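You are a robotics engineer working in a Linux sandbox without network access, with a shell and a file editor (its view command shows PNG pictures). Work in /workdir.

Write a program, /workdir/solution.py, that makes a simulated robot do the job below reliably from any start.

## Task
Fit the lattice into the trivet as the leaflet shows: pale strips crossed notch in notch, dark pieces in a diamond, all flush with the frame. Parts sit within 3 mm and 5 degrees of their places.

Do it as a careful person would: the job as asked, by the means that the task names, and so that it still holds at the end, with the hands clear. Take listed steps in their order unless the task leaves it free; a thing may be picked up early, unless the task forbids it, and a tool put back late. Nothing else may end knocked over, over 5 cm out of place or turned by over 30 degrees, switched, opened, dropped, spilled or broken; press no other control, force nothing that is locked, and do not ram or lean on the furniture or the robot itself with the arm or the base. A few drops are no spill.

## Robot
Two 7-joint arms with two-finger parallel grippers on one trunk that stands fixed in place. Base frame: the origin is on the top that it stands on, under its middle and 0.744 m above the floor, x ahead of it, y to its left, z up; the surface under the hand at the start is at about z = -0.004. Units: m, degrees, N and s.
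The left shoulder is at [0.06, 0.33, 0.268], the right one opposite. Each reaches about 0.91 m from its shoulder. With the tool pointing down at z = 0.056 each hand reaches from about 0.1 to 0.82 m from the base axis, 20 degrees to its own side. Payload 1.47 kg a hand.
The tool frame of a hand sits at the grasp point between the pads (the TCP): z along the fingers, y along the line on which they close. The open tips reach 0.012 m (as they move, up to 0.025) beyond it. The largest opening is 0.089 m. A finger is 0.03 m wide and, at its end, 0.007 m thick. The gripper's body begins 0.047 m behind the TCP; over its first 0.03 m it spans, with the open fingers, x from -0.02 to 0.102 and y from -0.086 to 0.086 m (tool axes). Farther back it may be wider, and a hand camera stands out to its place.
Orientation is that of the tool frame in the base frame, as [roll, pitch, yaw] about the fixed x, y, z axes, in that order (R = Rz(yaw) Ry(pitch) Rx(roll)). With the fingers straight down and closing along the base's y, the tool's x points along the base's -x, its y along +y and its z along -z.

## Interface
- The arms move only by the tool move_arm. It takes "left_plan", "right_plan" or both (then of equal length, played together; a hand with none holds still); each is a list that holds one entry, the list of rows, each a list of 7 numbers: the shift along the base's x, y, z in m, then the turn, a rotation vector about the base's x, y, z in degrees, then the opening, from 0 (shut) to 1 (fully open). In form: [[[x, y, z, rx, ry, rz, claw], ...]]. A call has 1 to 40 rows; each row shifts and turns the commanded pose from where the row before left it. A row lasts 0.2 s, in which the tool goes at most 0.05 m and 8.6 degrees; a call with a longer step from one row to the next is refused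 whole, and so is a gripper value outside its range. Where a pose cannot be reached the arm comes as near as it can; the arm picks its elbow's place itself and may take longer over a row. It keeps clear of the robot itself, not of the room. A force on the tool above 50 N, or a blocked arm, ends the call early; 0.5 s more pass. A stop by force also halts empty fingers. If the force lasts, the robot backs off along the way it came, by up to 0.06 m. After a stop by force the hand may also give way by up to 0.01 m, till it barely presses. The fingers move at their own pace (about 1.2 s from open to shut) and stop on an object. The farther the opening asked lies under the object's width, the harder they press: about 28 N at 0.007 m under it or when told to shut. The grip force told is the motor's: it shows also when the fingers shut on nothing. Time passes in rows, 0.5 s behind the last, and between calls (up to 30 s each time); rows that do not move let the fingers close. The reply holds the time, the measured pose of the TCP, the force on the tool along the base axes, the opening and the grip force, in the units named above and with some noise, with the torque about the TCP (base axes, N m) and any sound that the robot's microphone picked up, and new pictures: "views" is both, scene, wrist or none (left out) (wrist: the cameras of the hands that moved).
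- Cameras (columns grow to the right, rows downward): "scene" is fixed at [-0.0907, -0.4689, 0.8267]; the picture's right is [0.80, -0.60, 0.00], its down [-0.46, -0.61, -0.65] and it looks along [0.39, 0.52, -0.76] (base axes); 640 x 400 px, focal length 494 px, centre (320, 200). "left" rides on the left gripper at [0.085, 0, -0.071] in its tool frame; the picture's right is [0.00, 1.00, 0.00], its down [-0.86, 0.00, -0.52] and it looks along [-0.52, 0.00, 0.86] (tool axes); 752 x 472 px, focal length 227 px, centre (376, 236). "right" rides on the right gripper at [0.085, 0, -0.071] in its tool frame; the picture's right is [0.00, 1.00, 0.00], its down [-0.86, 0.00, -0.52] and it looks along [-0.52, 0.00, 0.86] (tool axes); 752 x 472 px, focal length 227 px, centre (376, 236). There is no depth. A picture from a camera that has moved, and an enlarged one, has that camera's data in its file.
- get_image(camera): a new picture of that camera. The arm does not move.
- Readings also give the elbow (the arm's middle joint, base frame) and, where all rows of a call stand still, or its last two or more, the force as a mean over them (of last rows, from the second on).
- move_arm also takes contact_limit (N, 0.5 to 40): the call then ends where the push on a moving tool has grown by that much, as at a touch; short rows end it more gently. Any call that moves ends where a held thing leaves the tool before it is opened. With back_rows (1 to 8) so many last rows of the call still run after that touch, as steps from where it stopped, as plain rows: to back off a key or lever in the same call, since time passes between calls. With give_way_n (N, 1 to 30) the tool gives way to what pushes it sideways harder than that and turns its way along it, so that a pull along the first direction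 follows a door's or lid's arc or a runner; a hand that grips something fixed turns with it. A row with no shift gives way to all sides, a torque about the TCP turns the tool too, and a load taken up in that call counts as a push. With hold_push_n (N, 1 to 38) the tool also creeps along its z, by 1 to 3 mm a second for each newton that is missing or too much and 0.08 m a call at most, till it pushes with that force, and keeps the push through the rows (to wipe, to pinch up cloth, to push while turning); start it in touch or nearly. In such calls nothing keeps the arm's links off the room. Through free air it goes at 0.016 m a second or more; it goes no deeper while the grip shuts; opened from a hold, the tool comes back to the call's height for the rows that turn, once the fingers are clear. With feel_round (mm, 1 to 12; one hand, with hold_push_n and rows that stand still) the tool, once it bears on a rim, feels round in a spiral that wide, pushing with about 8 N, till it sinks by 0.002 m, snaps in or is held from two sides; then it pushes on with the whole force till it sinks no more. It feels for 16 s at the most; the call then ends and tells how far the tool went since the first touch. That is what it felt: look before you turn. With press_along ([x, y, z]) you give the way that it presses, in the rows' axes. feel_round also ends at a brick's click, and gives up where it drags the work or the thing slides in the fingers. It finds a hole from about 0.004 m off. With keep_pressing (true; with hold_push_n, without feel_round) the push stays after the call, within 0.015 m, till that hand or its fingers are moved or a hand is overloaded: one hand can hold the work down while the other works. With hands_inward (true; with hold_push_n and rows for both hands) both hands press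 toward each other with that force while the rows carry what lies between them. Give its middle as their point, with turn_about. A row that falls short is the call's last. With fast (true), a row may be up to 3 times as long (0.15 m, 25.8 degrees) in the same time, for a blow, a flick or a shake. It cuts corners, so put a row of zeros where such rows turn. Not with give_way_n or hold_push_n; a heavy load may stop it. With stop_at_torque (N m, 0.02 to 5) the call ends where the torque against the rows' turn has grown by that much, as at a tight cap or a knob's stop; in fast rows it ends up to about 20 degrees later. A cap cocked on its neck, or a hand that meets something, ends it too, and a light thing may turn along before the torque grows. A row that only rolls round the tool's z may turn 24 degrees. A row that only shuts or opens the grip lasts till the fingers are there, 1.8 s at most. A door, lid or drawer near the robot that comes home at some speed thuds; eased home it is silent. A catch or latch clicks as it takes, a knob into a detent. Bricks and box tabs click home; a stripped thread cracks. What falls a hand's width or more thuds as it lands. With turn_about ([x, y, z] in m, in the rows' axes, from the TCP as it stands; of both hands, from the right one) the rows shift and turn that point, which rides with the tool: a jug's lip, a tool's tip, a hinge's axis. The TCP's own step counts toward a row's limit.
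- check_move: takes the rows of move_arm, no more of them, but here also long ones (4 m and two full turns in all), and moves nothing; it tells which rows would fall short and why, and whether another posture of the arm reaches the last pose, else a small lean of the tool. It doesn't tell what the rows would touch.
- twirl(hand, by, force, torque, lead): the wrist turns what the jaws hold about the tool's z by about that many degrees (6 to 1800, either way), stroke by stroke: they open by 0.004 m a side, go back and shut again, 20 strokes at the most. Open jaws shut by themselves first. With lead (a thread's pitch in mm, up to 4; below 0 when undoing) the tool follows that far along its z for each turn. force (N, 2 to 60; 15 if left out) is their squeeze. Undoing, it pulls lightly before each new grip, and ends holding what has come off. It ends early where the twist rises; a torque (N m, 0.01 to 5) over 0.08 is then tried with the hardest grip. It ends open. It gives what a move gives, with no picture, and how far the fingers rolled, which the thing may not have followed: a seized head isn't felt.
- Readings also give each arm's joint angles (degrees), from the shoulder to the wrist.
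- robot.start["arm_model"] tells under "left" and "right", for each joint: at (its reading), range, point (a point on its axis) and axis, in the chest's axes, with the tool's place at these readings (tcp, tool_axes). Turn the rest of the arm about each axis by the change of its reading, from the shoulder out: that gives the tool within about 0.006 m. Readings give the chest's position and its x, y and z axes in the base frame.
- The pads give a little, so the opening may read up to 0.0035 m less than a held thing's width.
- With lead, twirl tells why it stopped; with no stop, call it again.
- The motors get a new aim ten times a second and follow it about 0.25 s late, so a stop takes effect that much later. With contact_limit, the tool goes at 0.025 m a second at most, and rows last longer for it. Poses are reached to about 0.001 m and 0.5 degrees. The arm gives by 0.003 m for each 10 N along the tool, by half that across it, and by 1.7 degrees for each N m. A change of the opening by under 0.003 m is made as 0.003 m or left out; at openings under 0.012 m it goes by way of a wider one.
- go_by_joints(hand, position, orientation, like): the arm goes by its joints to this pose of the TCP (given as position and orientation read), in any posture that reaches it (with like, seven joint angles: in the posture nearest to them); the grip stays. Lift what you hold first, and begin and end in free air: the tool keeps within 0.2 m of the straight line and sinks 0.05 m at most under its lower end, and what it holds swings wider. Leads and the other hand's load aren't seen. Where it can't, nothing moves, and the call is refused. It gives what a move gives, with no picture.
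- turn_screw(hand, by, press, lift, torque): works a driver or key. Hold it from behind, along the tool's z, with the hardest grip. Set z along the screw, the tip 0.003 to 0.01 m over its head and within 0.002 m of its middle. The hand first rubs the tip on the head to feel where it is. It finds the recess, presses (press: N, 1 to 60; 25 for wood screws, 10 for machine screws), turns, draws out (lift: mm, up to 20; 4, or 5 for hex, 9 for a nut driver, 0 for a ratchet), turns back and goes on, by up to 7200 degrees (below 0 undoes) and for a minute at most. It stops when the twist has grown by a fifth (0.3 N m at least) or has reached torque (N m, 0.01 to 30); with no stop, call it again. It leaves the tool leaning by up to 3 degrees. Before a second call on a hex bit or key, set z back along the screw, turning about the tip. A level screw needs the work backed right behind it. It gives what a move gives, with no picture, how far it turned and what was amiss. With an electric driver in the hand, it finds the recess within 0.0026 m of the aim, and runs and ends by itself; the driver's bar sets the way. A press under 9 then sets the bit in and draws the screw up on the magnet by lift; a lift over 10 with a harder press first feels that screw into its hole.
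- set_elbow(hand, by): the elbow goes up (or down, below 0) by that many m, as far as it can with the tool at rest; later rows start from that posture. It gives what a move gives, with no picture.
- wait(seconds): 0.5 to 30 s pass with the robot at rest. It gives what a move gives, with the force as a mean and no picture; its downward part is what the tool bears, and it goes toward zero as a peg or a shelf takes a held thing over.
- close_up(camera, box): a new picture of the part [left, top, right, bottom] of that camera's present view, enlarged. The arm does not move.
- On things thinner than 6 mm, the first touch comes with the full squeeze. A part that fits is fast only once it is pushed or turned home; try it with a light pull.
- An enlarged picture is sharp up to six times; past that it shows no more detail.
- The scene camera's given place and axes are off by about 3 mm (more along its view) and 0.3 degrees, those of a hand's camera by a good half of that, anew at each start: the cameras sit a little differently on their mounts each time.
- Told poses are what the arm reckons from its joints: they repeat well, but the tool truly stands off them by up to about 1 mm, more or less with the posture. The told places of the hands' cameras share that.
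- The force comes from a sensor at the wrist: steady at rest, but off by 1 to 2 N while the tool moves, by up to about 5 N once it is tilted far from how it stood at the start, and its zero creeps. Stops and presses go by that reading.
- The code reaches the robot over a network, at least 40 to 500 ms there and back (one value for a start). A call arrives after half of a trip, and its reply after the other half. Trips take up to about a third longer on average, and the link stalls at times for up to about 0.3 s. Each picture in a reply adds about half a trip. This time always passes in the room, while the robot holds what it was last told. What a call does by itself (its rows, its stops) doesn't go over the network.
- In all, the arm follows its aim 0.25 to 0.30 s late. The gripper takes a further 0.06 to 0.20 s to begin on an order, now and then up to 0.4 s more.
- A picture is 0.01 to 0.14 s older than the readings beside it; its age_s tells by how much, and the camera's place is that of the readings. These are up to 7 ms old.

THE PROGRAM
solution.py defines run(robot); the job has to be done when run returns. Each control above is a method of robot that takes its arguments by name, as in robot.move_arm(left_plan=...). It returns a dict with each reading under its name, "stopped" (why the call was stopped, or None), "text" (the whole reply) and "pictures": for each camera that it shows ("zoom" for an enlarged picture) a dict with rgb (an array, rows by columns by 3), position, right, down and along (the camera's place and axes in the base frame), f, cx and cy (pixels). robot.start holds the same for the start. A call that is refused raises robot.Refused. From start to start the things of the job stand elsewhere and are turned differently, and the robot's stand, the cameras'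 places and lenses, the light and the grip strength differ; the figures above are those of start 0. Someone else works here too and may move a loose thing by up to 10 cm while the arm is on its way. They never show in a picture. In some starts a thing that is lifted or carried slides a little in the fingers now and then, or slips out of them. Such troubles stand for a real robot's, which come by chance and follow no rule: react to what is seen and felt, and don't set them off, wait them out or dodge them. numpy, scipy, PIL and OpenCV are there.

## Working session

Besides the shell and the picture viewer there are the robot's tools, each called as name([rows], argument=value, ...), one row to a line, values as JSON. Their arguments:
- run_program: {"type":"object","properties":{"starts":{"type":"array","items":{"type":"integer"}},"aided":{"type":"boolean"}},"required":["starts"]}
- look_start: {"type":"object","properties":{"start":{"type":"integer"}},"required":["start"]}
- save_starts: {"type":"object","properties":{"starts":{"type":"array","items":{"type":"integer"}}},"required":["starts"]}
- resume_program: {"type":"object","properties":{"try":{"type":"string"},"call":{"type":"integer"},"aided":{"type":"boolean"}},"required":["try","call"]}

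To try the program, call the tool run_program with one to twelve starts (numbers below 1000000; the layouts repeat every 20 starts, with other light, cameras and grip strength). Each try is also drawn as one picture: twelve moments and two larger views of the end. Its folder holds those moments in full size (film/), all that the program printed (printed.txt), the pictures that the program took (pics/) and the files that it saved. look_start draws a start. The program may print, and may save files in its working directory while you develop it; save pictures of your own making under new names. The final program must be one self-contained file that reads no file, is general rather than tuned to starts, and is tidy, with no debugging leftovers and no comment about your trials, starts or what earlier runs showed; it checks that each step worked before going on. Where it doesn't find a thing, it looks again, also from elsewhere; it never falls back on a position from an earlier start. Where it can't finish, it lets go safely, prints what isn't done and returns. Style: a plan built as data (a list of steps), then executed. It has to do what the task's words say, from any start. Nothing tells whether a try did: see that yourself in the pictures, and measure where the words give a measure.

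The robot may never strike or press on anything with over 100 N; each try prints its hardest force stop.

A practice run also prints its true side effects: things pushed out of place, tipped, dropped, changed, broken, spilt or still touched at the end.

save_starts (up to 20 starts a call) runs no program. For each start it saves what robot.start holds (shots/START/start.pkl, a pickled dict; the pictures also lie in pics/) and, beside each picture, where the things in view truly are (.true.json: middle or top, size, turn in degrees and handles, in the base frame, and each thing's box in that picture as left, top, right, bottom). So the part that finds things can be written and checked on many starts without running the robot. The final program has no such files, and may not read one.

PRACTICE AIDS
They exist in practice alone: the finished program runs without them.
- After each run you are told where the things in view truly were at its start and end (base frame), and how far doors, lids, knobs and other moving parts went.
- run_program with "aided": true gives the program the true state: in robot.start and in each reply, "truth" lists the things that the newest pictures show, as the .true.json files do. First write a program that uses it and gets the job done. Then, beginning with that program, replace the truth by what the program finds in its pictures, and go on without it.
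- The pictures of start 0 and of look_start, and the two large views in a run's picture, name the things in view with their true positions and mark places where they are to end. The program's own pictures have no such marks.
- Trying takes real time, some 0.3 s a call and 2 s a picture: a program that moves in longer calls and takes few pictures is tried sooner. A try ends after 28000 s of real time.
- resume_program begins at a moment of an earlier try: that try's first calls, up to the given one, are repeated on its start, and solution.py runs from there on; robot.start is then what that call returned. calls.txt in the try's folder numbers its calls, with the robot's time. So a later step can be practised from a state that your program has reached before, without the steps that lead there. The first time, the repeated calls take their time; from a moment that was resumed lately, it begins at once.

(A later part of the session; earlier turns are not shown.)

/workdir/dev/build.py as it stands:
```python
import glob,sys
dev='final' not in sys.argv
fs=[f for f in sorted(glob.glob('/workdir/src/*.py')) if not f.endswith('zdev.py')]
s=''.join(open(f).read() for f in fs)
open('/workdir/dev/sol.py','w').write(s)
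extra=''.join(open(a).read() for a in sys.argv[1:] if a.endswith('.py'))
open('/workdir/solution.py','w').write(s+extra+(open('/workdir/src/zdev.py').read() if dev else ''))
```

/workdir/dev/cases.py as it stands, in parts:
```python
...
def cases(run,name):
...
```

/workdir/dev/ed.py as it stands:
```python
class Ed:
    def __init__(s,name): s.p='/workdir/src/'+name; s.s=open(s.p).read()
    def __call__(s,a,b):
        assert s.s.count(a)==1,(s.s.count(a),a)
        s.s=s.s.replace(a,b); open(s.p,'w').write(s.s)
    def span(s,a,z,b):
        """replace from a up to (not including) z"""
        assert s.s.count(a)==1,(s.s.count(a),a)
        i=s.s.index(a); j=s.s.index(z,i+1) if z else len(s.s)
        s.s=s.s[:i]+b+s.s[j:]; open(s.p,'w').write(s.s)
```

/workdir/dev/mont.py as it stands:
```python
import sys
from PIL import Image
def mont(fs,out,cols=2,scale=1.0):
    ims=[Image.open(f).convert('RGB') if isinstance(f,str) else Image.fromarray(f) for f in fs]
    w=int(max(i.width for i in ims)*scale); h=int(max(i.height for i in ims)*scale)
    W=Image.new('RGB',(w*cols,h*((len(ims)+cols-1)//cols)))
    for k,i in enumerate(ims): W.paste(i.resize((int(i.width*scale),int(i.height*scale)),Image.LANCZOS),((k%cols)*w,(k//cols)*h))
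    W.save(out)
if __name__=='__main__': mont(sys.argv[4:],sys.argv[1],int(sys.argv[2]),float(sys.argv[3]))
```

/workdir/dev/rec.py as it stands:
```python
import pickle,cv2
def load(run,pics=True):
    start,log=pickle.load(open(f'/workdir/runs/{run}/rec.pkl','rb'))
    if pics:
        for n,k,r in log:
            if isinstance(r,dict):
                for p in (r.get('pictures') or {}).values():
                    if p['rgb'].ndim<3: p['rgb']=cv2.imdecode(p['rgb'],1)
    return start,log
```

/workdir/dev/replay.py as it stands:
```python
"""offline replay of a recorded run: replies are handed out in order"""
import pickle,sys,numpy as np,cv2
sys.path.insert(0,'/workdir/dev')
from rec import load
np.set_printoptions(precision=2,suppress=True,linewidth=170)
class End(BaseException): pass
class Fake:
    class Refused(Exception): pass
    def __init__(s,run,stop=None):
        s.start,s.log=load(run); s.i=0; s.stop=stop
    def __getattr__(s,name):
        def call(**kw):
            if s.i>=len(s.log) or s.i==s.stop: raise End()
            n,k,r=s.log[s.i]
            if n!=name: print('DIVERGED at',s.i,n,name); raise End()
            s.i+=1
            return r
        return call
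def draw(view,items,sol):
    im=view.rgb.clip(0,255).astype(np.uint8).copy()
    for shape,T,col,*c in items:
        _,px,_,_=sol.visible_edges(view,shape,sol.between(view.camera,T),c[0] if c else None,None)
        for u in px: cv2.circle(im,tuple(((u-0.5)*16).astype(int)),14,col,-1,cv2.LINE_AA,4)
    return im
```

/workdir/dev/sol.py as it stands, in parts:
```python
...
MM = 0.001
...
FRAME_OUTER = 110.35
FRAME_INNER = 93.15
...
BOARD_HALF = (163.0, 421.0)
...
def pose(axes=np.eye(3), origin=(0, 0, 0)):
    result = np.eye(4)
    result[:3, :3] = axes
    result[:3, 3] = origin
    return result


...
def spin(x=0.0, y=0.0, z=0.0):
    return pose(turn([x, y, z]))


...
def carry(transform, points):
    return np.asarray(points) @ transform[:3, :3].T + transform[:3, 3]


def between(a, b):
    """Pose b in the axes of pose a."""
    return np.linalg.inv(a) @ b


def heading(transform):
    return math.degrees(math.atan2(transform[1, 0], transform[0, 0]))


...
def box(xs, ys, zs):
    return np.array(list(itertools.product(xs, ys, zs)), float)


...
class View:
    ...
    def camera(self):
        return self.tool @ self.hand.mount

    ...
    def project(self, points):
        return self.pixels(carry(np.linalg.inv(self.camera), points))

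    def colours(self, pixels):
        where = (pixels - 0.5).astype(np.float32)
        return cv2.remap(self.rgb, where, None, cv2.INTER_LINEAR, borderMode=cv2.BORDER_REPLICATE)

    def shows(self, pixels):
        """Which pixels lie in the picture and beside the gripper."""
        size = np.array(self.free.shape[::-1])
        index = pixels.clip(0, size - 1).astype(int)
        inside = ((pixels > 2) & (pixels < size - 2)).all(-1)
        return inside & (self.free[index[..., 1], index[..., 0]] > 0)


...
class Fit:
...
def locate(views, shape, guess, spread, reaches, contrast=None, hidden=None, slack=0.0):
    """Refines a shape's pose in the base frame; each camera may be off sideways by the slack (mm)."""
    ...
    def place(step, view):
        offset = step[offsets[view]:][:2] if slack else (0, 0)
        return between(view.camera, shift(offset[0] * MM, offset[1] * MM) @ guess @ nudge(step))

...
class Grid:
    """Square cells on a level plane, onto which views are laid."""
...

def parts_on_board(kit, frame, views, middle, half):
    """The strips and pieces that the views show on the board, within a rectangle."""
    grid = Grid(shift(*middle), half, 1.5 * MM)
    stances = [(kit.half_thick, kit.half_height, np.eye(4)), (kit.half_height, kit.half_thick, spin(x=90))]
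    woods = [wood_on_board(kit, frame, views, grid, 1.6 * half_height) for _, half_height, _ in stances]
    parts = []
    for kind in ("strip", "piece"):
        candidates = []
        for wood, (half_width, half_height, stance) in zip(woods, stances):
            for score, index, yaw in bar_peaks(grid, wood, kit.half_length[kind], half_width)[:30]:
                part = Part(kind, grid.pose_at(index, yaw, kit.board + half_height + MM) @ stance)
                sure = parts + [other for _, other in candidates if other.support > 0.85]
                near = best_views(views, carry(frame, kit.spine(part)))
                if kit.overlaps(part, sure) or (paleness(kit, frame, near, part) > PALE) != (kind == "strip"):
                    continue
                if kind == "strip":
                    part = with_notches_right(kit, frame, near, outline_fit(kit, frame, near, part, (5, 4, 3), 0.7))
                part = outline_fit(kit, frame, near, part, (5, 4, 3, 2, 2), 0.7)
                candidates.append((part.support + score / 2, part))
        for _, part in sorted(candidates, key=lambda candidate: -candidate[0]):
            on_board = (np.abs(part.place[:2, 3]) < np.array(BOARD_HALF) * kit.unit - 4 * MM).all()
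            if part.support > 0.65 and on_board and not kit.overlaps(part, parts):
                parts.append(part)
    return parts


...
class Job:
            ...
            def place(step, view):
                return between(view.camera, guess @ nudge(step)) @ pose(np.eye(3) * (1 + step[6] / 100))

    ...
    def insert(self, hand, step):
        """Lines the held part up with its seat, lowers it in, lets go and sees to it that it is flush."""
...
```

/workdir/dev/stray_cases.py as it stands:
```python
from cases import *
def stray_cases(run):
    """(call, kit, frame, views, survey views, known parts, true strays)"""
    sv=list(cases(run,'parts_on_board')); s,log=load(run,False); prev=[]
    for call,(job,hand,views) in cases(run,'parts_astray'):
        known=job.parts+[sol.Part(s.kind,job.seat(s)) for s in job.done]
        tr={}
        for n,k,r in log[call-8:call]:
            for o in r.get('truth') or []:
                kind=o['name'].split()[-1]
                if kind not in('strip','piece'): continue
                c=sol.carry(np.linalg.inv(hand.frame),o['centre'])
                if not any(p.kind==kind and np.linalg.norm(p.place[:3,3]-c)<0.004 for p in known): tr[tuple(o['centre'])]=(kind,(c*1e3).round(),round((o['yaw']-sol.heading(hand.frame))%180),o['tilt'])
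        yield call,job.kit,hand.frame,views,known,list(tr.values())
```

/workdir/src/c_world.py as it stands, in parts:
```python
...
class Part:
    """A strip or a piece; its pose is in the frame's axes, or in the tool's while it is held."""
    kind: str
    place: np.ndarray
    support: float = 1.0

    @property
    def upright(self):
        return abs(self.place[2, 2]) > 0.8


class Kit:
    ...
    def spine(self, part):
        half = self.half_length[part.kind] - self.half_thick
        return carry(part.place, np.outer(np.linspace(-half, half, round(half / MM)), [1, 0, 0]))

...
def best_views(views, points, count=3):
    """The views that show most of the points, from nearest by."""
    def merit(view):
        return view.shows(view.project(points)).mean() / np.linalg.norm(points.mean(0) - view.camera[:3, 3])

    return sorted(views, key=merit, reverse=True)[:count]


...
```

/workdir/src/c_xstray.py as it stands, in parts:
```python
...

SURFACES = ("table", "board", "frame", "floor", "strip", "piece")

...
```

View /tmp/m.png

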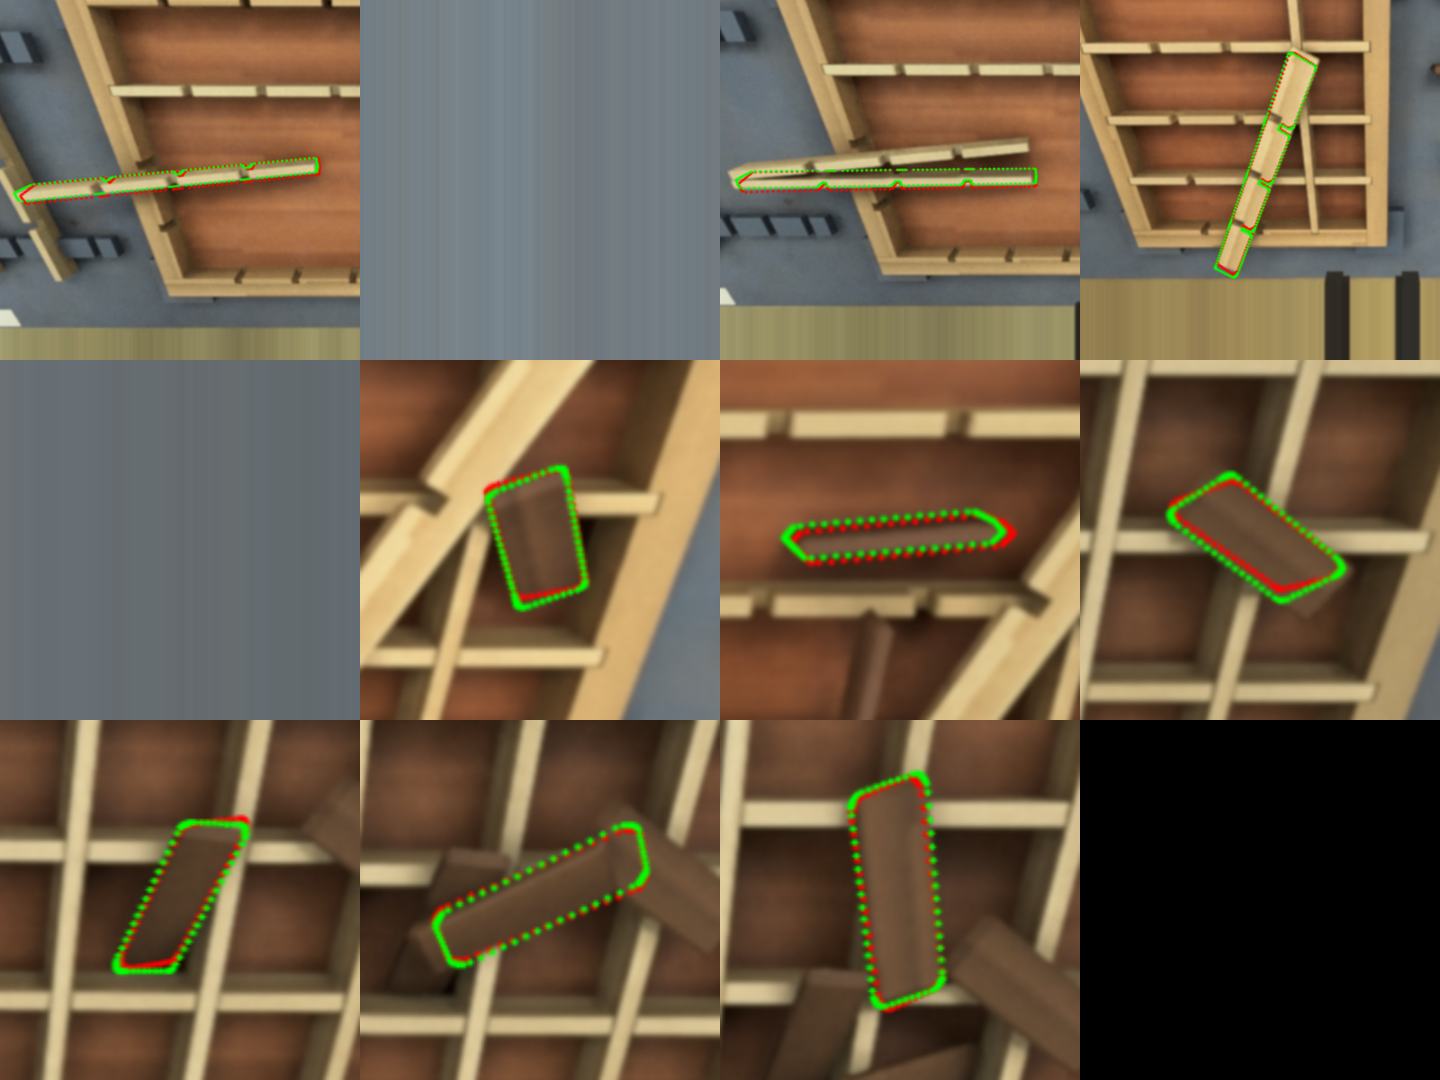

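```bash
cd /workdir && grep survey runs/024_start{27,39,22}/out.txt | cut -c1-220; python3 - <<'E'
import sys; sys.path.insert(0,'dev')
from ed import Ed
e=Ed('c_xstray.py')
e.span('SURFACES =',None,'''SURFACES = ("table", "board", "wall", "rim", "floor", "strip", "piece")
BINS = 40


def square(half, *heights):
    return box((-half, half), (-half, half), heights)


def expected_surfaces(kit, frame, view, known):
    """For each pixel, the index of the surface that it would show if only the known parts were there."""
    def covers(points):
        mask = np.zeros(view.free.shape, np.uint8)
        corners = (view.project(carry(frame, points)).clip(-2e4, 2e4) - 0.5) * 8
        return cv2.fillConvexPoly(mask, cv2.convexHull(corners.astype(np.int32)), 1, shift=3) > 0

    board = box(*(np.linspace(-half, half, 20) * kit.unit for half in BOARD_HALF), (kit.board,))
    inner, outer = FRAME_INNER * kit.unit, FRAME_OUTER * kit.unit
    mouth = covers(square(inner, 0))
    layers = [("board", covers(board[carry(between(view.camera, frame), board)[:, 2] > 0.02])),
              ("wall", covers(square(outer, 0, kit.board))),
              ("rim", covers(square(outer, 0)) & ~mouth),
              ("floor", covers(square(inner, -2 * kit.half_height)) & mouth)]
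    for tops, kind in itertools.product((False, True), ("strip", "piece")):
        for lump in (carry(p.place, lump) for p in known if p.kind == kind for lump in kit.solid[kind].lumps):
            layers.append((kind, covers(lump[lump[:, 2] > lump[:, 2].mean()] if tops else lump)))
    surfaces = np.zeros(view.free.shape, np.uint8)
    for name, mask in layers:
        surfaces[mask] = SURFACES.index(name)
    return surfaces


def colour_bins(rgb):
    red, green, blue = np.log(rgb + 8).transpose(2, 0, 1)
    shares = np.array([(green - 2.6) / 3.1, (red - green + 0.4) / 1.25, (green - blue + 0.4) / 1.4])
    return np.ravel_multi_index((shares * BINS).astype(int), (BINS,) * 3, mode="clip")


def surface_colours(kit, frame, views, known):
    """The log likelihood of each colour on each of the surfaces, as these views show them."""
    counts = np.zeros((len(SURFACES), BINS ** 3))
    for view in views:
        surfaces = expected_surfaces(kit, frame, view, known)
        inner = (cv2.morphologyEx(surfaces, cv2.MORPH_GRADIENT, np.ones((5, 5))) == 0) & (view.free > 0)
        np.add.at(counts, (surfaces[inner], colour_bins(view.rgb)[inner]), 1)
    counts = gaussian_filter(counts.reshape(-1, BINS, BINS, BINS), (0, 1.5, 1, 1)).reshape(counts.shape)
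    return np.log(counts / (counts.sum(1, keepdims=True) + 1) + 2e-5).astype(np.float32)


def odds_of(kind, colours, view, surfaces):
    """For each pixel, from -1 to 1, whether it shows such a part rather than what is expected there."""
    likely = colours[:, colour_bins(view.rgb)]
    near = [cv2.dilate((surfaces == index).astype(np.uint8), np.ones((7, 7))) for index in range(len(SURFACES))]
    odds = likely[SURFACES.index(kind)] - np.where(near, likely, -np.inf).max(0)
    return cv2.medianBlur(odds.clip(-1, 1), 5) * view.free


def odds_at(view, odds, points):
    pixels = view.project(points).astype(np.float32) - 0.5
    return cv2.remap(odds, pixels, None, cv2.INTER_LINEAR, borderMode=cv2.BORDER_CONSTANT)


def bar_axes(bars):
    """The axes of bars that are given as x, y, z, roll, pitch and yaw."""
    return Rotation.from_euler("xyz", bars[..., 3:], degrees=True).as_matrix()


def bar_scores(frame, odds, half, bars):
    """The odds summed over each bar's silhouettes; a bar that is clearly seen edge-on gets about 1."""
    along = np.linspace(-0.98, 0.98, 16)
    samples = np.vstack([box(along, (-1, 1), (-0.85, 0, 0.85)), box(along, (0,), (-1, 1))])
    axes = frame[:3, :3] @ bar_axes(bars)
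    middles = carry(frame, bars[:, :3])
    points = middles[:, None] + samples * half @ axes.transpose(0, 2, 1)
    total = 0
    for view in odds:
        sight = np.einsum("nij,ni->nj", axes, view.camera[:3, 3] - middles)
        facing = (sight @ np.trunc(samples).T / np.linalg.norm(sight, axis=1, keepdims=True)).clip(0)
        total += (odds_at(view, odds[view], points) * facing).sum(1)
    return total / len(along) / len(odds)


def bar_through(kit, frame, odds, kind, seeds):
    """The part that best covers the odds, bred from bars through pairs of seed points."""
    half = np.array([kit.half_length[kind], kit.half_thick, kit.half_height])
    chance = np.random.default_rng(0)
    a, b = chance.choice(seeds, (2, 1500))
    yaws = np.degrees(np.arctan2(b[:, 1] - a[:, 1], b[:, 0] - a[:, 0]))
    bars = np.column_stack([(a + b) / 2, chance.uniform(0, 180, len(a)), chance.normal(0, 0.5 / half[0], len(a)), yaws])
    scatter = np.array([MM, MM, MM, 6, 0.06 / half[0], 0.06 / half[0]])
    for size in np.geomspace(4, 0.3, 15):
        best = bars[np.argsort(-bar_scores(frame, odds, half, bars))[:40]]
        bars = np.vstack([best, best.repeat(15, 0) + chance.normal(0, size * scatter, (600, 6))])
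    return Part(kind, pose(bar_axes(best[0]), best[0, :3]), bar_scores(frame, odds, half, best[:1])[0], fallen=True)


def fallen_part(kit, frame, views, known, kind):
    """A part of that kind besides the known ones, wherever and however it lies; None if none shows."""
    def odds_in(near, colours):
        return {view: odds_of(kind, colours, view, expected_surfaces(kit, frame, view, known)) for view in near}

    odds = odds_in(views, surface_colours(kit, frame, views, known))
    grid = Grid(np.eye(4), np.array(BOARD_HALF) * kit.unit + 0.02, 0.004)
    cells = np.vstack([grid.points(z) for z in np.arange(kit.board - 0.006, 0.02, 0.0045)])
    votes = sum(odds_at(view, odds[view], carry(frame, cells)) for view in views)
    votes += cv2.blur(votes.clip(0), (3, 3))
    finds = []
    for _ in range(4):
        around = np.linalg.norm(cells - cells.reshape(-1, 3)[votes.argmax()], axis=2) < 2 * kit.half_length[kind]
        seeds = cells[around][np.argsort(-votes[around])[:60]]
        near = best_views(views, carry(frame, seeds), 5)
        finds.append((bar_through(kit, frame, {view: odds[view] for view in near}, kind, seeds), near))
        votes[around] = -np.inf
    part, near = max(finds, key=lambda find: find[0].support)
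    print('fallen', kind, [round(f[0].support, 2) for f in finds])
    if part.support < 0.3:
        return None
    odds = odds_in(near, surface_colours(kit, frame, near, [*known, part]))
    part = bar_through(kit, frame, odds, kind, kit.spine(part))
    fits = [locate(near, kit.solid[kind], frame @ part.place @ spin(x=roll), [2, 2, 2, 15, 4, 4], (3, 2, 2, 1.5, 1, 1),
                   slack=0.5) for roll in (-20, 0, 20, 160, 180, 200)]
    part.place = between(frame, max(fits, key=lambda entry: entry[1].support)[0])
    return part
''')
e=Ed('c_world.py')
e('''    support: float = 1.0
''','''    support: float = 1.0
    fallen: bool = False
''')
E
python3 dev/build.py; cat > dev/t_stray.py <<'E'
import sys,time; sys.path.insert(0,'/workdir/dev')
from stray_cases import *
np.set_printoptions(precision=0,suppress=True)
ims=[]; sol.print=lambda *a:print('    ',a[1],*a[2],end=' ')
def show(T): return '%s %d %d p%d'%(T[:3,3]*1e3,sol.heading(T)%180,np.degrees(np.arccos(T[2,2])),np.degrees(np.arcsin(T[2,0])))
for run in sys.argv[1:]:
    found=[]; old=[]
    for i,(call,kit,frame,views,known,tr) in enumerate(stray_cases(run)):
        new=[t for t in tr if not any(np.linalg.norm(t[1]-o[1])<5 for o in old)]; old=tr
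        print(run,i,new)
        for kind in ('strip','piece'):
            t=time.time(); p=sol.fallen_part(kit,frame,views,known+found,kind)
            print('%.2f'%p.support+show(p.place) if p else '','%.1fs'%(time.time()-t))
            if p and new and new[0][0]==kind:
                found.append(p); v=views[1]; im=draw(v,[(kit.solid[kind],frame@p.place,(0,255,0),1)],sol)
                c=v.project(sol.carry(frame,p.place[:3,3])); s=400 if kind=='strip' else 160
                ims.append(cv2.resize(cv2.getRectSubPix(im,(s,s),tuple(c)),(400,400)))
mont(ims,'/tmp/m.png',4,0.7)
E
python3 dev/t_stray.py 024_start27 024_start39 024_start22
```

```text
runs/024_start27/out.txt:[27] survey p(-43,-224,-13|1|1.00) p(7,-153,-13|1|1.00) p(125,-297,-13|1|1.00) p(-51,-347,-13|1|1.00) p(12,-259,-13|1|1.00) p(-75,-148,-13|1|0.99) p(94,-233,-13|1|0.98) p(108,-148,-13|1|0.97)
runs/024_start27/out.txt:[53] survey s(0,234,-13|1|0.99) s(0,300,-13|-1|0.98) s(0,169,-13|1|0.98) s(0,202,-13|1|0.96) s(0,333,-13|-1|0.95) s(0,267,-13|-1|0.94)
runs/024_start27/out.txt:[127] survey s(0,333,-13|-1|0.98) s(0,267,-13|-1|0.91) s(0,300,-13|-1|0.87) s(31,285,-12|1|0.77)
runs/024_start39/out.txt:[27] survey p(85,-169,-13|1|1.00) p(-6,-357,-13|1|1.00) p(121,-254,-13|1|1.00) p(60,-359,-13|1|1.00) p(33,-167,-13|1|1.00) p(-23,-189,-13|1|0.99) p(121,-335,-13|1|1.00) p(135,-170,-13|1|0.75)
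runs/024_start39/out.txt:[53] survey s(0,293,-12|-1|0.98) s(0,165,-12|1|0.98) s(0,325,-12|-1|0.98) s(0,261,-12|-1|0.98) s(0,228,-12|1|0.98) s(0,197,-12|1|0.95)
runs/024_start39/out.txt:[195] survey s(-26,308,-13|-1|0.88) s(-148,373,-19|0|0.68)
runs/024_start22/out.txt:[27] survey p(-18,-341,-12|1|1.00) p(133,0,-12|1|1.00) p(126,-254,-12|1|1.00) p(7,-196,-12|1|1.00) p(29,-133,-12|1|1.00) p(45,-359,-12|1|1.00) p(91,-203,-12|1|0.96) p(128,-325,-12|1|0.95)
runs/024_start22/out.txt:[53] survey s(0,257,-12|-1|0.98) s(0,225,-12|1|1.00) s(0,320,-12|-1|0.98) s(0,288,-12|-1|0.98) s(42,162,-12|1|0.99) s(-79,127,-12|1|0.75) p(133,1,-12|1|1.00)
runs/024_start22/out.txt:[246] survey p(133,0,-12|1|1.00) p(7,-196,-12|1|1.00) p(127,-254,-12|1|1.00) p(29,-133,-12|1|1.00) p(45,-359,-12|1|1.00) p(19,-273,-20|0|1.00) p(91,-203,-12|1|0.97)
024_start27 0 []
     strip 0.0 0.05 0.0 0.09  1.1s
     piece 0.05 -0.07 0.0 0.1  1.1s
024_start27 1 [('strip', array([-7., 70.,  6.]), 94, 9)]
     strip 1.35 0.04 0.03 0.05 1.42[-7. 69.  6.] 93 9 p9 1.9s
     piece 0.04 -0.06 0.09 -0.0  1.0s
024_start27 2 [('strip', array([ 31., 284.,  -4.]), 5, 0)]
     strip 0.09 0.0 0.0 0.0  1.1s
     piece -0.24 0.08 -0.0 0.0  1.1s
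024_start27 3 [('strip', array([-23.,  71.,   6.]), 88, 171)]
     strip 1.41 0.22 0.2 0.03 1.47[-23.  70.   7.] 87 170 p9 1.8s
     piece -0.52 -0.06 0.0 -0.0  1.0s
024_start39 0 []
     strip -0.04 0.11 0.14 0.04  1.0s
     piece 0.0 0.0 -0.0 0.09  1.1s
024_start39 1 [('strip', array([-40., -11.,   4.]), 153, 90)]
     strip 1.77 0.04 0.05 -0.0 1.81[-41. -11.   4.] 153 105 p0 2.1s
     piece -0.47 0.01 0.0 0.0  1.3s
024_start39 2 []
     strip 0.03 0.01 0.01 0.01  1.1s
     piece 0.0 0.02 0.01 0.0  1.1s
024_start39 3 [('piece', array([-27.,  18.,  10.]), 176, 0)]
     strip 0.02 0.1 0.03 0.0  1.1s
     piece 0.39 0.0 0.0 0.0 1.11[-28.  17.  10.] 176 179 p0 1.8s
024_start39 4 [('piece', array([-12., -67.,  -3.]), 38, 74)]
     strip 0.03 0.14 0.03 0.0  1.1s
     piece 2.13 0.0 -0.22 0.0 2.19[-12. -66.  -1.] 37 67 p25 1.8s
024_start39 5 [('piece', array([19., 10., -9.]), 94, 0)]
     strip 0.0 0.09 0.04 0.0  1.1s
     piece 0.92 0.04 0.03 -0.23 1.28[18. 10. -8.] 94 179 p0 1.8s
024_start22 0 []
     strip 0.15 0.02 0.01 0.02  1.1s
     piece -0.0 -0.13 0.0 0.0  1.1s
024_start22 1 [('piece', array([ -0., -45.,   3.]), 59, 90)]
     strip 0.08 0.09 0.0 0.0  1.1s
     piece 1.1 0.22 0.07 0.0 2.21[ -0. -45.   3.] 58 99 p1 1.7s
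024_start22 2 []
     strip 0.09 0.23 0.18 0.04  1.0s
     piece 0.18 0.01 0.0 0.0  1.1s
024_start22 3 [('piece', array([-15.,  14.,  -4.]), 171, 93)]
     strip 0.05 0.04 -0.1 0.0  1.1s
     piece 1.59 1.54 0.02 0.0 2.00[-15.  14.  -3.] 170 84 p-24 1.7s
024_start22 4 [('piece', array([-7., -2.,  7.]), 120, 71)]
     strip 0.09 0.07 0.0 -0.07  1.1s
     piece 1.09 0.06 0.07 0.04 1.12[-7. -3.  8.] 120 118 p-7 1.7s
024_start22 5 [('piece', array([-29., -18.,  -4.]), 97, 87), ('piece', array([27., -2.,  3.]), 16, 90)]
     strip -0.13 0.08 0.08 0.0  1.1s
     piece 2.01 2.08 0.09 0.04 2.10[27. -1.  3.] 16 86 p0 1.8s
```

```bash
cd /workdir; cat > /tmp/t5.py <<'E'
import sys; sys.path.insert(0,'/workdir/dev')
from cases import *
ims=[]
for run in ('023_start30','023_start34','023_start39'):
    cs=list(cases(run,'parts_on_board'))[:2]; acc=0; w=0
    for call,(kit,frame,views,mid,half) in cs:
        g=sol.Grid(np.eye(4),np.array([170,430])*kit.unit,kit.unit/2); P=g.points(-13*kit.unit)[:680,:1720]
        for v in views[2:]:
            px=v.project(sol.carry(frame,P)); d=np.linalg.norm(sol.carry(frame,P)-v.camera[:3,3],axis=2); k=(v.shows(px)*(0.3/d)**8)[...,None]
            acc=acc+v.colours(px)*k; w=w+k
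    im=(acc/(w+1e-9)*1.3).clip(0,255).astype('u1')[120:560].copy()
    for y in range(-400,401,50): cv2.line(im,(860+2*y,0),(860+2*y,8),(255,0,0)); cv2.putText(im,str(y),(860+2*y,20),0,.4,(255,0,0)); 
    for y in range(-400,401,50):
        for x in range(-100,101,25): cv2.circle(im,(860+2*y,220+2*x),1,(255,0,0),-1)
    ims.append(im)
mont(ims,'/tmp/m.png',1,1)
E
python3 /tmp/t5.py
```

```text
(no output)
```

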